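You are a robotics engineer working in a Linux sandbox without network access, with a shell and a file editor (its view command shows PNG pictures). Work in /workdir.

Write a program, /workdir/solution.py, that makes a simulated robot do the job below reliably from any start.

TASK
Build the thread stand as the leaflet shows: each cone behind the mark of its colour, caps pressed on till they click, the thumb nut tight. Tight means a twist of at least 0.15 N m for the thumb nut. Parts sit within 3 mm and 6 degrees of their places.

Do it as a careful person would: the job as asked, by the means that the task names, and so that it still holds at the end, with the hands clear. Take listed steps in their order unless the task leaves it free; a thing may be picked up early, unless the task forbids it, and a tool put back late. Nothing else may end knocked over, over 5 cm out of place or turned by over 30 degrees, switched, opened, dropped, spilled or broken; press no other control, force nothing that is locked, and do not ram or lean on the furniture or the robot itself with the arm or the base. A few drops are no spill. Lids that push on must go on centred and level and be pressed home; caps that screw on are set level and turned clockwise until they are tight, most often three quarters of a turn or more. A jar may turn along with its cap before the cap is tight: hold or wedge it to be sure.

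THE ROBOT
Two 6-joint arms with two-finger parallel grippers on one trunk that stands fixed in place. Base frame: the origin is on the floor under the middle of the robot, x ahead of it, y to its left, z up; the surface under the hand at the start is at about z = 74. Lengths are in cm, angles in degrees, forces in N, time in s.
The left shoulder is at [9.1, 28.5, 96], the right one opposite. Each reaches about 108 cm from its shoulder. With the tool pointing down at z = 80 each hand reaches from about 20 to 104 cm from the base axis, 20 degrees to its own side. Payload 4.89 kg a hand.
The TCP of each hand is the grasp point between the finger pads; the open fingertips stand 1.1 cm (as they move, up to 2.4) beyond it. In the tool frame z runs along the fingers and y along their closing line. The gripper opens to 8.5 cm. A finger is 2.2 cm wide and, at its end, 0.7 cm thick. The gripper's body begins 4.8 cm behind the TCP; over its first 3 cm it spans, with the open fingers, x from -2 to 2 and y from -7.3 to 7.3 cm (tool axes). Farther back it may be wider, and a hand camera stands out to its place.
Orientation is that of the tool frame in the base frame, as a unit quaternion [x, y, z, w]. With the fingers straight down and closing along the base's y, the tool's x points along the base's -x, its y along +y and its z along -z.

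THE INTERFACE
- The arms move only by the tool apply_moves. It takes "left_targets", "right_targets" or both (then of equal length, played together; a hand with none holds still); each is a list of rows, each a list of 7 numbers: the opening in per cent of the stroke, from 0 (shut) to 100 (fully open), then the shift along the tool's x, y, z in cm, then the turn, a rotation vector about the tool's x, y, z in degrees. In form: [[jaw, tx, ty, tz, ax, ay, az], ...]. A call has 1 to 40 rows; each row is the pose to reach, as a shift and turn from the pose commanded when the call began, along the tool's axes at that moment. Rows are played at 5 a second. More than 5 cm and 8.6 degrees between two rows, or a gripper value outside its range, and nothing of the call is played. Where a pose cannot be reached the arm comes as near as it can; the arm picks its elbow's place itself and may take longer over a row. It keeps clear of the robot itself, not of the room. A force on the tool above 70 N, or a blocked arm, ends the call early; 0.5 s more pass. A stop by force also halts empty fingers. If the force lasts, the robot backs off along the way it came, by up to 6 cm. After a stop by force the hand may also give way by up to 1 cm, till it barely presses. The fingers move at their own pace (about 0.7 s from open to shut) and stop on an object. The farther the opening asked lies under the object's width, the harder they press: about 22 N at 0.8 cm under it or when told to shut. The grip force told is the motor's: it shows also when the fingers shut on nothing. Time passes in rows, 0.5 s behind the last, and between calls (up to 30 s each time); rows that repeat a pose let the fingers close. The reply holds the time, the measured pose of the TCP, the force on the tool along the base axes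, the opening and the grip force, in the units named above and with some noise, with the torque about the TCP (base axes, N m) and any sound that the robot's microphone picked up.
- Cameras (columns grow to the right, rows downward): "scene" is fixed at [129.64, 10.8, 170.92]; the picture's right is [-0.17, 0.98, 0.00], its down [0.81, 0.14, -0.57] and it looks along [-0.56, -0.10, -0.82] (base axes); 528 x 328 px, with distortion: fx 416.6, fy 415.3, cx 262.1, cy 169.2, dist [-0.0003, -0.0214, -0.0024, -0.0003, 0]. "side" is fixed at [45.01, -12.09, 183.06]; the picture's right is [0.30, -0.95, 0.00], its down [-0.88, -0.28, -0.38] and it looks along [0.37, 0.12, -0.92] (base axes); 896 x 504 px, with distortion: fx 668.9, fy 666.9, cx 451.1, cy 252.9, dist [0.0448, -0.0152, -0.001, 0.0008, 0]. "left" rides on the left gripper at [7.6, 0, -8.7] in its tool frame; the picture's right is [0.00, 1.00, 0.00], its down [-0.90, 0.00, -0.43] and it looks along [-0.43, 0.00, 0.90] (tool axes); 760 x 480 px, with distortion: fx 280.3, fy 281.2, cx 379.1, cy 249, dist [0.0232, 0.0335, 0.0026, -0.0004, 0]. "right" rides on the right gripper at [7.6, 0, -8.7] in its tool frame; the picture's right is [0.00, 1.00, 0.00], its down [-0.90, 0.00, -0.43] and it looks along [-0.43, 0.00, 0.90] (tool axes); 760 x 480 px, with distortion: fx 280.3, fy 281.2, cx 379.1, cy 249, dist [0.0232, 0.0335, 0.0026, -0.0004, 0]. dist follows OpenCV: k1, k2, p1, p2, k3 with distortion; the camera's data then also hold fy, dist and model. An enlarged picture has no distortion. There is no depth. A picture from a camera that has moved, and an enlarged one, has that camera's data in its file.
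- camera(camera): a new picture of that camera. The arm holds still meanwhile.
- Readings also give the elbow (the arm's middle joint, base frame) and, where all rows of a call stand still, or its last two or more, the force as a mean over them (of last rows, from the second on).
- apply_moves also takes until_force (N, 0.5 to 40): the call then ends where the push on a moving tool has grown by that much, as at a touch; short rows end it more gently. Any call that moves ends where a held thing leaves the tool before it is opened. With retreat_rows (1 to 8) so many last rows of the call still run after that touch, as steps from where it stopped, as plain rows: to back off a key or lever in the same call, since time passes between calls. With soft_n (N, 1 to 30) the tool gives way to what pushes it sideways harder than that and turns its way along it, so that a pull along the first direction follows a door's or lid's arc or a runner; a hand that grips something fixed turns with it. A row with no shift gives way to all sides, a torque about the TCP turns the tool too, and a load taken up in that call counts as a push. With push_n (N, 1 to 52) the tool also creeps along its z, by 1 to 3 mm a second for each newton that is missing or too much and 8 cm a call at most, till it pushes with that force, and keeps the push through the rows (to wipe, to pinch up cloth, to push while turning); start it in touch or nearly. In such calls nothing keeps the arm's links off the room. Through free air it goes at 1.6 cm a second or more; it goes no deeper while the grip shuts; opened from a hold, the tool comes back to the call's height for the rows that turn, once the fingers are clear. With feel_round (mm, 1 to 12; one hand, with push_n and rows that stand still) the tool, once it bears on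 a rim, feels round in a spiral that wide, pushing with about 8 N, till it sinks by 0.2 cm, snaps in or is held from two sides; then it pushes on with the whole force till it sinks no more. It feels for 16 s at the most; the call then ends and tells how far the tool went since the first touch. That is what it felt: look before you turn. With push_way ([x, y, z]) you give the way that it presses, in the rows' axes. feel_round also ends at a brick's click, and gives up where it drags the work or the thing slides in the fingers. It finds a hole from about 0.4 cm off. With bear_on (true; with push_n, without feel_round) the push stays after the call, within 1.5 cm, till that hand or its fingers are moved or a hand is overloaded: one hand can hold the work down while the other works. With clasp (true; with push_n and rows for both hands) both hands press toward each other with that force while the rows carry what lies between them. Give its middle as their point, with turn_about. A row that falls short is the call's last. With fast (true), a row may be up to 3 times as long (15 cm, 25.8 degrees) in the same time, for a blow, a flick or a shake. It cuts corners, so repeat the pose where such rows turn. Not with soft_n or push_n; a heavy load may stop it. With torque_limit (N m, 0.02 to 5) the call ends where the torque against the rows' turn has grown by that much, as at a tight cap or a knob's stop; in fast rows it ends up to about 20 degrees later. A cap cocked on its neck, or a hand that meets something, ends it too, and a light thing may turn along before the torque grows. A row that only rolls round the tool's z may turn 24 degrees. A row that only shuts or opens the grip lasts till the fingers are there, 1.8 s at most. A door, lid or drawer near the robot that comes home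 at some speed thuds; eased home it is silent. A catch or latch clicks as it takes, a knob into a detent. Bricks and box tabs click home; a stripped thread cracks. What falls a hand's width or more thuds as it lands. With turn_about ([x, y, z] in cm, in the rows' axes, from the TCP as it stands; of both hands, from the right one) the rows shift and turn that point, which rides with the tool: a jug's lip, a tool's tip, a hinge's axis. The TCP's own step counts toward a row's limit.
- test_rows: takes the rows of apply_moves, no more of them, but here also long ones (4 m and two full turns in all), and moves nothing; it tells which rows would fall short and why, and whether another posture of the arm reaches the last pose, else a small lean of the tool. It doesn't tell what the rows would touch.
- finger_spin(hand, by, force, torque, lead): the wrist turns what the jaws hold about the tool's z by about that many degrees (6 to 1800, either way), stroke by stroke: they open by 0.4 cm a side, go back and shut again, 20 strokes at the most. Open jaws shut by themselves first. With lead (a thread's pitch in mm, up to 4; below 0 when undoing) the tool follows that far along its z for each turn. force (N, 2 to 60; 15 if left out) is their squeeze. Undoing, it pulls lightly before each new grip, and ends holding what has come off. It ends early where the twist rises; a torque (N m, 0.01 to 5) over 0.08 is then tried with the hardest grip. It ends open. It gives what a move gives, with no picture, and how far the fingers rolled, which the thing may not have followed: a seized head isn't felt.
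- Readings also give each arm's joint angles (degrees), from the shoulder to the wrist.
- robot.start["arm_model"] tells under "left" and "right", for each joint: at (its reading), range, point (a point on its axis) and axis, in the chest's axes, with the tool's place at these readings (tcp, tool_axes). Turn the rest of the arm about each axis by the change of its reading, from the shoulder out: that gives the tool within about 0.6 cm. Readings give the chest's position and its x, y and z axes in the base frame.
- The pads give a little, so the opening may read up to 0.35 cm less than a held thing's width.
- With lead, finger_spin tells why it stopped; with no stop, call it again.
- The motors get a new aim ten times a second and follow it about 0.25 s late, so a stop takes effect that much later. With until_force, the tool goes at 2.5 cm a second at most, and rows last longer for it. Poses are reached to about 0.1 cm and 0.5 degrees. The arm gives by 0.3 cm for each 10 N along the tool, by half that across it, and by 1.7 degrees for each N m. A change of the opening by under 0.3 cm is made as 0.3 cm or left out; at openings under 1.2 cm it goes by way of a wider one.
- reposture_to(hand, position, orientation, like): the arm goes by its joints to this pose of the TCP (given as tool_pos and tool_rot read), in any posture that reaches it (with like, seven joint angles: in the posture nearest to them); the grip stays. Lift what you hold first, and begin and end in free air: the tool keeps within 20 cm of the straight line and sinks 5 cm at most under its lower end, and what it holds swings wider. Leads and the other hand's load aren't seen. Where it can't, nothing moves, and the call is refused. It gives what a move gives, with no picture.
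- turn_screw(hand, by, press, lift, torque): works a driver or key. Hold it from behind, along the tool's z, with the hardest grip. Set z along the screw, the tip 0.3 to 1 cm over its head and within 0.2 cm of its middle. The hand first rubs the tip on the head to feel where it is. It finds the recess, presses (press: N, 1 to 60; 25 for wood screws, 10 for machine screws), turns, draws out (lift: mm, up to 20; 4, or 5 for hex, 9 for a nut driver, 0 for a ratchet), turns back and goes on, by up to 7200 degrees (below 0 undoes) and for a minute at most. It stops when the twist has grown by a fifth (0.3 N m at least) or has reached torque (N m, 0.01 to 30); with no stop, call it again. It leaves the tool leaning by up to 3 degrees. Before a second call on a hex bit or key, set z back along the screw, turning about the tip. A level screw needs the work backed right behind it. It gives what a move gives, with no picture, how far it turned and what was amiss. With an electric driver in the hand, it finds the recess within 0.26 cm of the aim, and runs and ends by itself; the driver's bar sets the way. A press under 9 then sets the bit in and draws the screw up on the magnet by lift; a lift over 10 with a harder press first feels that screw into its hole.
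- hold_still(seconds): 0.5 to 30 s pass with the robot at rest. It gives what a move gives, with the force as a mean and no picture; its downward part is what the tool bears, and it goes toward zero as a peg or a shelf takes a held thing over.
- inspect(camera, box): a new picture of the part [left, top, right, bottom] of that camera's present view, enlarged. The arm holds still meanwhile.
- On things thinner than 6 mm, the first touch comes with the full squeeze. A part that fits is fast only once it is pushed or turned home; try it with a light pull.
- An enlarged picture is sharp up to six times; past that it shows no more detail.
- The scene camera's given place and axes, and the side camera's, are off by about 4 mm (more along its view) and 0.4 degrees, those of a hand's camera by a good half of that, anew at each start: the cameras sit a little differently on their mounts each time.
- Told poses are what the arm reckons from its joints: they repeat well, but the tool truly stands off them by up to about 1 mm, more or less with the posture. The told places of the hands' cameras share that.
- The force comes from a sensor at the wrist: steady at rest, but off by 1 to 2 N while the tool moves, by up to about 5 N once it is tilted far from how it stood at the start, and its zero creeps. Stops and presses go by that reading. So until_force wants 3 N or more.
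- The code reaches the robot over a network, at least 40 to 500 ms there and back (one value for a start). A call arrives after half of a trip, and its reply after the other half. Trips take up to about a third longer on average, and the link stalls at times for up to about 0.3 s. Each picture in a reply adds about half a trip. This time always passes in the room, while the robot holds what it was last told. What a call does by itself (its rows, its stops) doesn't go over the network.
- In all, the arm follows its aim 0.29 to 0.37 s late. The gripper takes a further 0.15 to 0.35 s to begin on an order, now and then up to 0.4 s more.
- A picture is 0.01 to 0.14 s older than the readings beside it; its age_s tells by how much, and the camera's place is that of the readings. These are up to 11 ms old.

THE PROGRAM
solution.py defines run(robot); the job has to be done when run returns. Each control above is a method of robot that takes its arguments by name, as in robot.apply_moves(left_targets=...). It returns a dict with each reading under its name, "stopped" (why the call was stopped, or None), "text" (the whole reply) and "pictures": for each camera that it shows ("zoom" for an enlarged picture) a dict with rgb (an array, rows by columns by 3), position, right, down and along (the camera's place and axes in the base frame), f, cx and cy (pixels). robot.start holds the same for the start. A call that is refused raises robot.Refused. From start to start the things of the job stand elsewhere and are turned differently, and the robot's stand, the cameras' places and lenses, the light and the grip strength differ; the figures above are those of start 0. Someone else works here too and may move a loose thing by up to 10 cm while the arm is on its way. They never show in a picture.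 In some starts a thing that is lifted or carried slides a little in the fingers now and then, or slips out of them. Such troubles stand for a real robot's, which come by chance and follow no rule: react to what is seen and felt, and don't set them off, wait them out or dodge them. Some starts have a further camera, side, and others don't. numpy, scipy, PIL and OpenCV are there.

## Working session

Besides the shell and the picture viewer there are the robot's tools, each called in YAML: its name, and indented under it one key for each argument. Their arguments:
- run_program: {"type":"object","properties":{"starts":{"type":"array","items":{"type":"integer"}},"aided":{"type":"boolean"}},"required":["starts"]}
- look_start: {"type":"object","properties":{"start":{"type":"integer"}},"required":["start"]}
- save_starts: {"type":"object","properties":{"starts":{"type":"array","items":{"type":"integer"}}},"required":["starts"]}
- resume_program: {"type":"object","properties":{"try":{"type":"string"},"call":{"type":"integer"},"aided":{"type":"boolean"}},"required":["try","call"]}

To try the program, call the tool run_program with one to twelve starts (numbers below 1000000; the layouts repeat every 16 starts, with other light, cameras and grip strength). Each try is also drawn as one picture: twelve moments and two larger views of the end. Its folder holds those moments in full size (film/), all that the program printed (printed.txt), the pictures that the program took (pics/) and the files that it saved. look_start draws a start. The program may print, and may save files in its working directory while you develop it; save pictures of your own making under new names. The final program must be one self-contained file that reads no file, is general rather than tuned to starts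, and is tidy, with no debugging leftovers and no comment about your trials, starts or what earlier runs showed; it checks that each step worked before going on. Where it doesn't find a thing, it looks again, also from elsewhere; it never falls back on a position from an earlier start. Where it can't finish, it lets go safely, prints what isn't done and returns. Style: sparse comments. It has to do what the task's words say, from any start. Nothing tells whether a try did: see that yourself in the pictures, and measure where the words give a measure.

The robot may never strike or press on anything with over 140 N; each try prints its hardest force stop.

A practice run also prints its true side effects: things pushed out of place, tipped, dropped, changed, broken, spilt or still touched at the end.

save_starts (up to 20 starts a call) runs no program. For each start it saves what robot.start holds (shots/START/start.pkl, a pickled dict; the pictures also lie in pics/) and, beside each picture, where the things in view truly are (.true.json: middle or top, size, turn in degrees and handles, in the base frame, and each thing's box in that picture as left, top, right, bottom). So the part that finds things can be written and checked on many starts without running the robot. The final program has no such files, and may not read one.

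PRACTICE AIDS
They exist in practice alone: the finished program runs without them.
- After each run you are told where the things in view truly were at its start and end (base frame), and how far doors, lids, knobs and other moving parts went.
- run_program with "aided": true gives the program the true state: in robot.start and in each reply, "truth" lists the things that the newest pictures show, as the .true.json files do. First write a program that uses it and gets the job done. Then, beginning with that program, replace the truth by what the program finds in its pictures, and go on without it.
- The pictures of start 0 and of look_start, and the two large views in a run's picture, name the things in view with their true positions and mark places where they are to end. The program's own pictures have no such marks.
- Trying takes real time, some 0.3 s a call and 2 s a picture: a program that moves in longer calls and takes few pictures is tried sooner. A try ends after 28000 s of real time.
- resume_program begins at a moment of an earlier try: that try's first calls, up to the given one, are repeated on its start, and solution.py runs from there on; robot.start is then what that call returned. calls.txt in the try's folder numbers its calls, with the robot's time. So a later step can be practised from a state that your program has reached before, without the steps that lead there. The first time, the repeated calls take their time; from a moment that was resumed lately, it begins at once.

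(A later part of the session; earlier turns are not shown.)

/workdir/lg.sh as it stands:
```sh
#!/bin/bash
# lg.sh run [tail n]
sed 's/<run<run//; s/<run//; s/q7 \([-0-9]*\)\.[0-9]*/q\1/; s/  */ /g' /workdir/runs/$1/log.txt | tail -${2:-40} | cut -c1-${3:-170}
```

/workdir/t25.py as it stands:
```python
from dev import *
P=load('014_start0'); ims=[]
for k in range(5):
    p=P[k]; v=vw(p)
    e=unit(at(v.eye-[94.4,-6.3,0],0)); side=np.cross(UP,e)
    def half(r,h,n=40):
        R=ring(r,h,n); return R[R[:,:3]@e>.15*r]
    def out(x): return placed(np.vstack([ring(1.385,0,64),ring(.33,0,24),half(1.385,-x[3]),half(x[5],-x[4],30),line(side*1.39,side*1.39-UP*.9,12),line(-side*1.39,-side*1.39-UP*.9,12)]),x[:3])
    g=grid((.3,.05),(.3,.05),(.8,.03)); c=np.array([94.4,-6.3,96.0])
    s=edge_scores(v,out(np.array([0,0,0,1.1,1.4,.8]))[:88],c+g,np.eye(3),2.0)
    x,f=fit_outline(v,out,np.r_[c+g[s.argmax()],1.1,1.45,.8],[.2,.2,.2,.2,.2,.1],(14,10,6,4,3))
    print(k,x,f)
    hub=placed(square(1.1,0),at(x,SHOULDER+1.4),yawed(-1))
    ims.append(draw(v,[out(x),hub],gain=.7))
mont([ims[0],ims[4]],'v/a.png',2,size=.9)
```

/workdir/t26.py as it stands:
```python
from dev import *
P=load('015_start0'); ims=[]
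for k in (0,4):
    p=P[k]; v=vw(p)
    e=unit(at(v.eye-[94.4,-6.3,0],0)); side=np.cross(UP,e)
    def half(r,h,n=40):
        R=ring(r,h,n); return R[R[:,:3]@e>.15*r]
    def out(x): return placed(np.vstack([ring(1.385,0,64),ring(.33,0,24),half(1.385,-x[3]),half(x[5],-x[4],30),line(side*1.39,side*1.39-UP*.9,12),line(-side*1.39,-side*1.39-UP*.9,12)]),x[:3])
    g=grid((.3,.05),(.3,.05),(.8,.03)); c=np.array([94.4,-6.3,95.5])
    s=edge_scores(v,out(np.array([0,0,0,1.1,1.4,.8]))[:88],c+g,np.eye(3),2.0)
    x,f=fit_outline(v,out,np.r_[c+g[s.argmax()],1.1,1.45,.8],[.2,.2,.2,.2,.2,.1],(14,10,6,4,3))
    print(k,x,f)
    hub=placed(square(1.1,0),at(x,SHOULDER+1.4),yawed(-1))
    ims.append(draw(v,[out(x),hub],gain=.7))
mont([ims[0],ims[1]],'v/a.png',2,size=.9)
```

View /workdir/v/a.png

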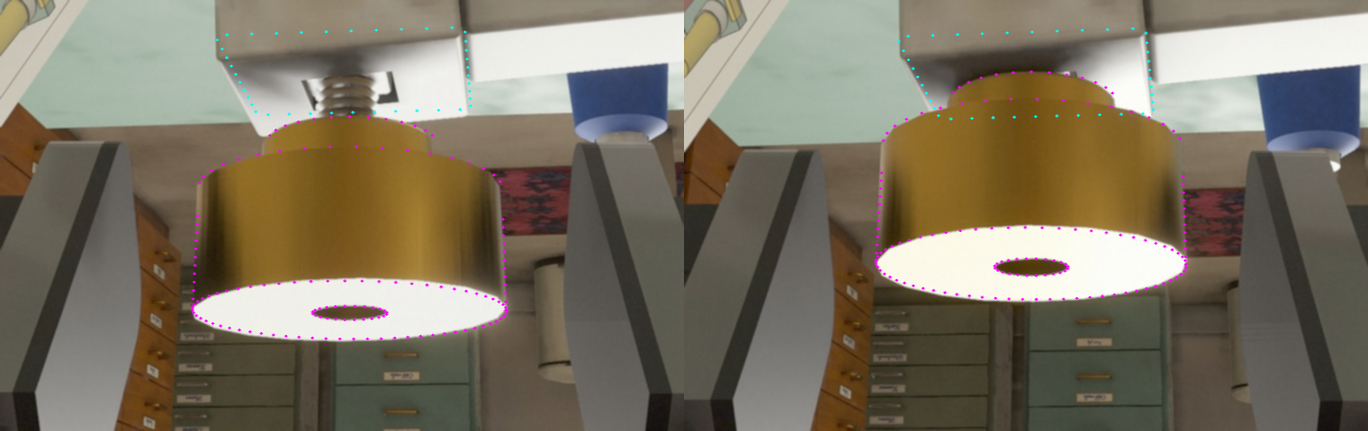

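resume_program:
  try: "014_start0"
  call: 128

```text
start 0: the program ran to its end; ended at 514 s after 48 calls; force stops 0; side effects: none; picture: runs/015_start0/film.png
truly, at the start (base frame, cm): thread stand base middle [90.4, -6.1, 79.1], turned -91.0 degrees; cone cup middle [71.2, 19.0, 75.1], turned -82.0 degrees; cone holder middle [70.2, 26.8, 75.9], turned -82.0 degrees; yellow overlocker cone middle [89.3, -32.5, 77.9], turned -93.0 degrees; cone cup middle [79.7, 28.0, 75.1], turned -82.0 degrees; cone holder middle [80.7, 20.2, 75.9], turned -82.0 degrees; red overlocker cone middle [90.2, 21.5, 77.9], turned -82.0 degrees; cone cup middle [70.1, -31.4, 75.1], turned -93.0 degrees; cone holder middle [79.7, -32.0, 75.9], turned -93.0 degrees; green overlocker cone middle [88.3, -48.3, 77.9], turned -93.0 degrees; cone cup middle [79.2, -39.8, 75.1], turned -93.0 degrees; cone holder middle [69.6, -39.3, 75.9], turned -93.0 degrees; blue overlocker cone middle [88.2, 37.1, 77.9], turned -82.0 degrees; square mast middle [66.0, -7.1, 75.0], turned 44.0 degrees; thread guide middle [71.7, -6.8, 75.1], turned 95.0 degrees; cone cap middle [78.6, 35.9, 75.4], turned -82.0 degrees
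truly, at the end (base frame, cm): thread stand base middle [90.4, -6.1, 79.1], turned -91.0 degrees; cone cup middle [71.2, 19.0, 75.1], turned -82.0 degrees; cone holder middle [70.2, 26.8, 75.9], turned -82.0 degrees; yellow overlocker cone middle [89.3, -32.5, 77.9], turned -93.0 degrees; cone cup middle [79.7, 28.0, 75.1], turned -82.0 degrees; cone holder middle [80.7, 20.2, 75.9], turned -82.0 degrees; red overlocker cone middle [90.2, 21.5, 77.9], turned -82.0 degrees; cone cup middle [70.1, -31.4, 75.1], turned -93.0 degrees; cone holder middle [79.7, -32.0, 75.9], turned -93.0 degrees; green overlocker cone middle [88.3, -48.3, 77.9], turned -93.0 degrees; cone cup middle [79.2, -39.8, 75.1], turned -93.0 degrees; cone holder middle [69.6, -39.3, 75.9], turned -93.0 degrees; blue overlocker cone middle [88.2, 37.1, 77.9], turned -82.0 degrees; square mast middle [94.6, -6.1, 85.3], turned -1.0 degrees; thread guide middle [91.3, -5.9, 93.1], turned -93.0 degrees; cone cap middle [78.6, 35.9, 75.4], turned -82.0 degrees
```

```bash
cd /workdir; ./lg.sh 015_start0 80 150
```

```text
 . 370.10 r run<<module> [93.75 -5.82 96.81] [139.8 -42.1] g 2.79 F [ 0.4 -0.2 -0.1] T 0.12 q55
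 . 375.20 r run<<module> [94.3 -7.15 96.71] [-95.7 -42.1] g 4.01 F [0.3 1.2 1.9] T -0.05 q-77
CHECKPOINT pre1 132
 . 382.20 r run<<module> [93.78 -5.86 96.67] [140.2 -42. ] g 2.68 F [ 0.4 -0.7 -0.3] T 0.10 q55
 . 387.30 r run<<module> [94.27 -7.1 96.8 ] [-96.3 -41.7] g 4.01 F [0.3 1.3 1.6] T -0.03 q-76
CHECKPOINT pre2 134
 . 392.60 r run<<module> [93.77 -5.79 96.76] [140.2 -42. ] g 2.75 F [-0.1 -1.5 0.6] T 0.19 q55
 . 397.60 r run<<module> [94.27 -7.18 96.71] [-96.3 -42.3] g 4.01 F [-0.1 0.6 1.3] T -0.09 q-76
CHECKPOINT pre3 136
 . 403.00 r run<<module> [93.77 -5.84 96.72] [140.3 -42. ] g 2.68 F [-0.1 -0.4 -0.6] T 0.22 q55
 . 408.10 r run<<module> [94.25 -7.13 96.73] [-96.5 -41.8] g 4.01 F [0.7 0.8 1.9] T 0.00 q-76
CHECKPOINT pre4 138
 . 413.80 r run<<module> [93.77 -5.81 96.81] [140.2 -41.8] g 2.68 F [-0.9 -0.3 -0.6] T 0.17 q55
 . 418.90 r run<<module> [94.21 -7.15 96.7 ] [-96. -42.1] g 4.01 F [0.5 1.4 1.9] T -0.03 q-77
CHECKPOINT pre5 140
 . 426.20 r run<<module> [93.8 -5.87 96.78] [140.3 -42. ] g 2.68 F [ 0.4 -0.2 0.9] T 0.13 q55
 . 431.20 r run<<module> [94.25 -7.12 96.73] [-96. -42.2] g 4.01 F [0.2 1.6 1.1] T -0.06 q-77
CHECKPOINT pre6 142
 . 436.50 r run<<module> [93.83 -5.79 96.75] [139.7 -42.1] g 2.68 F [-1.4 -0.1 -1. ] T 0.23 q56
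 . 441.80 r run<<module> [94.21 -7.19 96.66] [-96.1 -41.7] g 4.01 F [-0.3 1.4 1.5] T -0.10 q-77
CHECKPOINT pre7 144
 . 447.40 r run<<module> [93.78 -5.78 96.8 ] [140.2 -41.9] g 2.68 F [-0.4 -0.1 -0.4] T 0.09 q55
 . 452.50 r run<<module> [94.28 -7.16 96.73] [-96. -41.8] g 4.01 F [0.1 1. 2.5] T -0.05 q-77
CHECKPOINT pre8 146
 . 458.00 r run<<module> [93.79 -5.86 96.72] [140.1 -42. ] g 2.68 F [-0.2 -0.6 -0.4] T 0.16 q55
 . 463.00 r run<<module> [94.21 -7.09 96.72] [-96.2 -42. ] g 4.01 F [-0.1 1. 1.7] T -0.07 q-76
CHECKPOINT pre9 148
 . 468.30 r run<<module> [93.79 -5.9 96.79] [140.1 -42.1] g 2.68 F [-0.3 -0.8 -0.6] T 0.18 q55
 . 473.60 r run<<module> [94.22 -7.09 96.74] [-95.8 -42. ] g 4.01 F [-0.4 1.5 1.3] T -0.12 q-77
CHECKPOINT pre10 150
 . 478.80 r run<<module> [93.68 -6.6 96.78] [-163.1 -42. ] g 2.79 F [-0.2 -0.7 1.3] T -0.01 q-2 stopped in row 13 (right hand): the torque grew by the
[-0.12, 0.11, -0.01]
 PIC 0 right run
CHECKPOINT stopped 152
 . 480.90 r grip [93.64 -6.54 96.76] [-163.1 -42. ] g 4.01 F [-0.1 0.2 1.7] T -0.03 q-2
 . 482.20 r grip [93.64 -6.54 96.75] [-163. -42.] g 4.01 F [-0.1 0.2 1.8] T -0.05 q-2
clock: 482.2
left_tool_pos: [54.09, 47.99, 103.97]
left_tool_rot: [0.946, 0.296, 0.123, -0.04]
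left_ft_force: [-0.6, 0.1, 0.9]
left_mean force: [-0.55, -0.11, 0.87]
left_wrist_torque: [-0.05, -0.12, -0.01]
left_finger_gap: 4.2
left_finger_force: 0.1
left_joint angles: [-21.4, -7.7, 0.0, 117.5, 124.3, 93.5, -167.1]
left_elbow: [1.02, 39.28, 138.1]
right_tool_pos: [93.64, -6.54, 96.75]
right_tool_rot: [-0.139, 0.923, 0.051, 0.355]
right_ft_force: [0.0, 0.3, 1.7]
right_mean force: [-0.06, 0.24, 1.76]
right_wrist_torque: [-0.1, 0.23, -0.05]
right_finger_gap: 4.01
right_finger_force: 0.0
right_joint angles: [13.3, 51.7, 0.0, 59.7, 153.3, 87.7, -2.9]
right_elbow: [38.29, -33.7, 122.41]
right joints allow a turn about the tool's z of: [170.0, -170.0]
chest position: [0.0, 0.01, 96.0]
chest axes: [[1.0, 0.0, 0.0], [0.0, 1.0, 0.0], [0.0, 0.0, 1.0]]
 . 484.50 r move [93.98 -7.08 96.79] [-116.1 -42.5] g 4.01 F [-0.5 0.1 2.2] T -0.11 q-50
 . 485.70 r grip [93.97 -7.06 96.81] [-116.1 -42.5] g 4.01 F [-0.6 0.1 2.2] T -0.07 q-50
 . 487.40 r grip [93.98 -7.07 96.81] [-116.1 -42.4] g 2.68 F [-0. -0.2 2.4] T -0.06 q-50
 . 489.00 r run<<module> [94.02 -7.04 96.82] [-117.8 -42.1] g 2.68 F [ 2. -0.1 2.3] T 0.07 q-48
 . 490.70 r run<<module> [94.03 -7.05 96.8 ] [-119.4 -42.3] g 2.68 F [2.4 0.1 4.1] T 0.19 q-47
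 . 492.40 r run<<module> [93.95 -7.03 96.81] [-121.4 -42.3] g 2.68 F [4. 0.4 3. ] T 0.27 q-44
 . 494.00 r run<<module> [93.98 -7.02 96.81] [-123.5 -42.2] g 2.72 F [2.9 0.2 3.5] T 0.20 q-42
 PIC 1 right run
 . 496.10 r run<<module> [93.97 -7. 96.81] [-125.5 -42.1] g 2.72 F [2.9 0.7 4. ] T 0.19 q-39
 . 497.70 r run<<module> [93.89 -7. 96.79] [-127.6 -42.1] g 2.75 F [3. 1.1 3.1] T 0.20 q-37
 . 499.40 r run<<module> [93.91 -6.97 96.8 ] [-129.4 -41.9] g 2.75 F [2.1 0.9 3.1] T 0.13 q-35
 . 501.10 r run<<module> [93.86 -6.96 96.8 ] [-131.7 -42. ] g 2.75 F [ 2.2 -0.1 2.4] T 0.15 q-33
 PIC 2 right run
 . 503.10 r run<<module> [93.85 -6.91 96.8 ] [-133.4 -42. ] g 2.75 F [ 1.1 -0.1 2.5] T 0.11 q-31
 . 504.80 r run<<module> [93.8 -6.9 96.79] [-135.8 -42. ] g 2.79 F [ 2.2 -0.7 2.1] T 0.08 q-29
 . 506.50 r run<<module> [93.82 -6.9 96.79] [-137.9 -42. ] g 2.79 F [ 0.3 -0.3 1.8] T 0.10 q-26
 . 508.10 r run<<module> [93.81 -6.81 96.79] [-139.7 -42. ] g 2.79 F [ 1.5 -0.6 2.7] T 0.11 q-24
 PIC 3 right run
 . 510.20 r run<<module> [93.81 -6.8 96.79] [-141.7 -42. ] g 2.79 F [ 1.1 -0.5 2. ] T 0.15 q-23
 . 511.80 r run<<module> [93.74 -6.79 96.79] [-143.8 -42. ] g 2.79 F [ 1.1 -0.4 2.5] T 0.08 q-20
 . 513.50 r grip [93.74 -6.79 96.79] [-143.8 -42. ] g 4.01 F [ 0.4 -0.1 2.5] T -0.02 q-20
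 PIC 4 right run
```

```bash
cd /workdir
sed -e "s/load('014_start0')/load('015_start0')/" -e "s/range(5)/(0,4)/" -e "s/ims\[4\]/ims[1]/" -e "s/94.4,-6.3,96.0/94.4,-6.3,95.5/" t25.py > t26.py; python3 t26.py; grep -h "^seated\|^click\|^entered\|^sight" runs/007_start0/log.txt | cut -c1-110 | tail -28; grep -h "press_home" runs/007_start2/log.txt | head -8 | cut -c1-170
```

```text
0 [94.684 -6.264 95.537  1.102  1.584  0.787] 0.8541666666666666
4 [94.31  -6.179 95.566  1.104  1.571  0.796] 0.7202797202797203
sight [0.06 0.07 0.05] 39.65 0.73 [88.83  5.48 84.1 ] 0.80
entered False [ 0.06 -0.04 -0.82]
seated cone True [ 0.01 -0.06 -0.03]
sight [0.11 0.   0.06] 39.59 0.58 [ 88.61 -17.99  84.1 ] 0.70
entered False [ 0.04 -0.02 -0.8 ]
seated cone False [ 0.1  -0.11 -0.1 ]
sight [0.09 0.   0.02] 39.32 0.71 [88.77 -2.36 84.1 ] 0.70
entered False [-0.02 -0.04 -0.8 ]
seated cone True [ 0.03 -0.04 -0.14]
sight [0.03 0.05 0.01] 39.85 0.72 [ 88.67 -10.09  84.1 ] 0.75
entered False [-0.01  0.05 -0.81]
seated cone True [-0.01  0.06 -0.09]
sight [0.   0.04 0.01] 39.74 0.51 [88.86  5.45 84.1 ] 0.72
entered False [-0.06 -0.03 -0.82]
seated cap True [-0.02 -0.09  0.12]
click True [-0.02 -0.02  0.01]
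sight [ 0.03  0.08 -0.06] 39.56 0.47 [ 88.56 -17.9   84.1 ] 0.82
entered False [ 0.01 -0.   -0.74]
seated cap True [-0.03  0.03  0.21]
click True [-0.06  0.01  0.08]
sight [0.09 0.02 0.05] 39.93 0.41 [88.78 -2.36 84.1 ] 0.80
entered False [ 0.02  0.06 -0.78]
seated cap True [ 0.09 -0.05  0.19]
click True [ 0.09 -0.01 -0.13]
sight [ 0.02  0.09 -0.05] 40.71 0.41 [ 88.66 -10.11  84.1 ] 0.88
entered False [-0.03 -0.03 -0.86]
seated cap True [-0.07 -0.01  0.2 ]
click True [-0.02 -0.01  0.08]
  . 545.50 l nudge<press_home<thread_on [85.3  -4.48 86.19] [-7.9 40.2] g 1.76 F [-0.4 -0.8  4. ] T 0.10 q7 -166.90
  . 547.30 l nudge<press_home<thread_on [85.28 -4.48 86.17] [-7.9 40.6] g 1.76 F [-1.  -0.2 11.6] T 0.13 q7 -166.90
  . 549.10 l nudge<press_home<thread_on [85.22 -4.45 86.07] [-7.9 40.8] g 1.76 F [-2.   0.6 16.7] T 0.17 q7 -166.80 heard: snap
  . 551.00 l nudge<press_home<thread_on [85.25 -4.45 86.08] [-7.9 40.1] g 1.76 F [-0.2 -1.2 -1.6] T 0.21 q7 -166.90
  . 585.90 r nudge<press_home<thread_on [ 85.73 -27.66  86.28] [-12.2  40.7] g 1.79 F [-0.2  1.   7.9] T -0.08 q7 -167.70
  . 587.70 r nudge<press_home<thread_on [ 85.71 -27.66  86.26] [-12.3  41.1] g 1.79 F [-1.6  0.3 15.9] T -0.09 q7 -167.70
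  . 589.50 r nudge<press_home<thread_on [ 85.69 -27.71  86.15] [-12.2  41.3] g 1.79 F [-1.7 -0.8 21.8] T -0.04 q7 -167.80 heard: snap
  . 591.40 r nudge<press_home<thread_on [ 85.72 -27.71  86.16] [-12.1  40.5] g 1.79 F [ 0.9  0.9 -1. ] T -0.03 q7 -167.80
```

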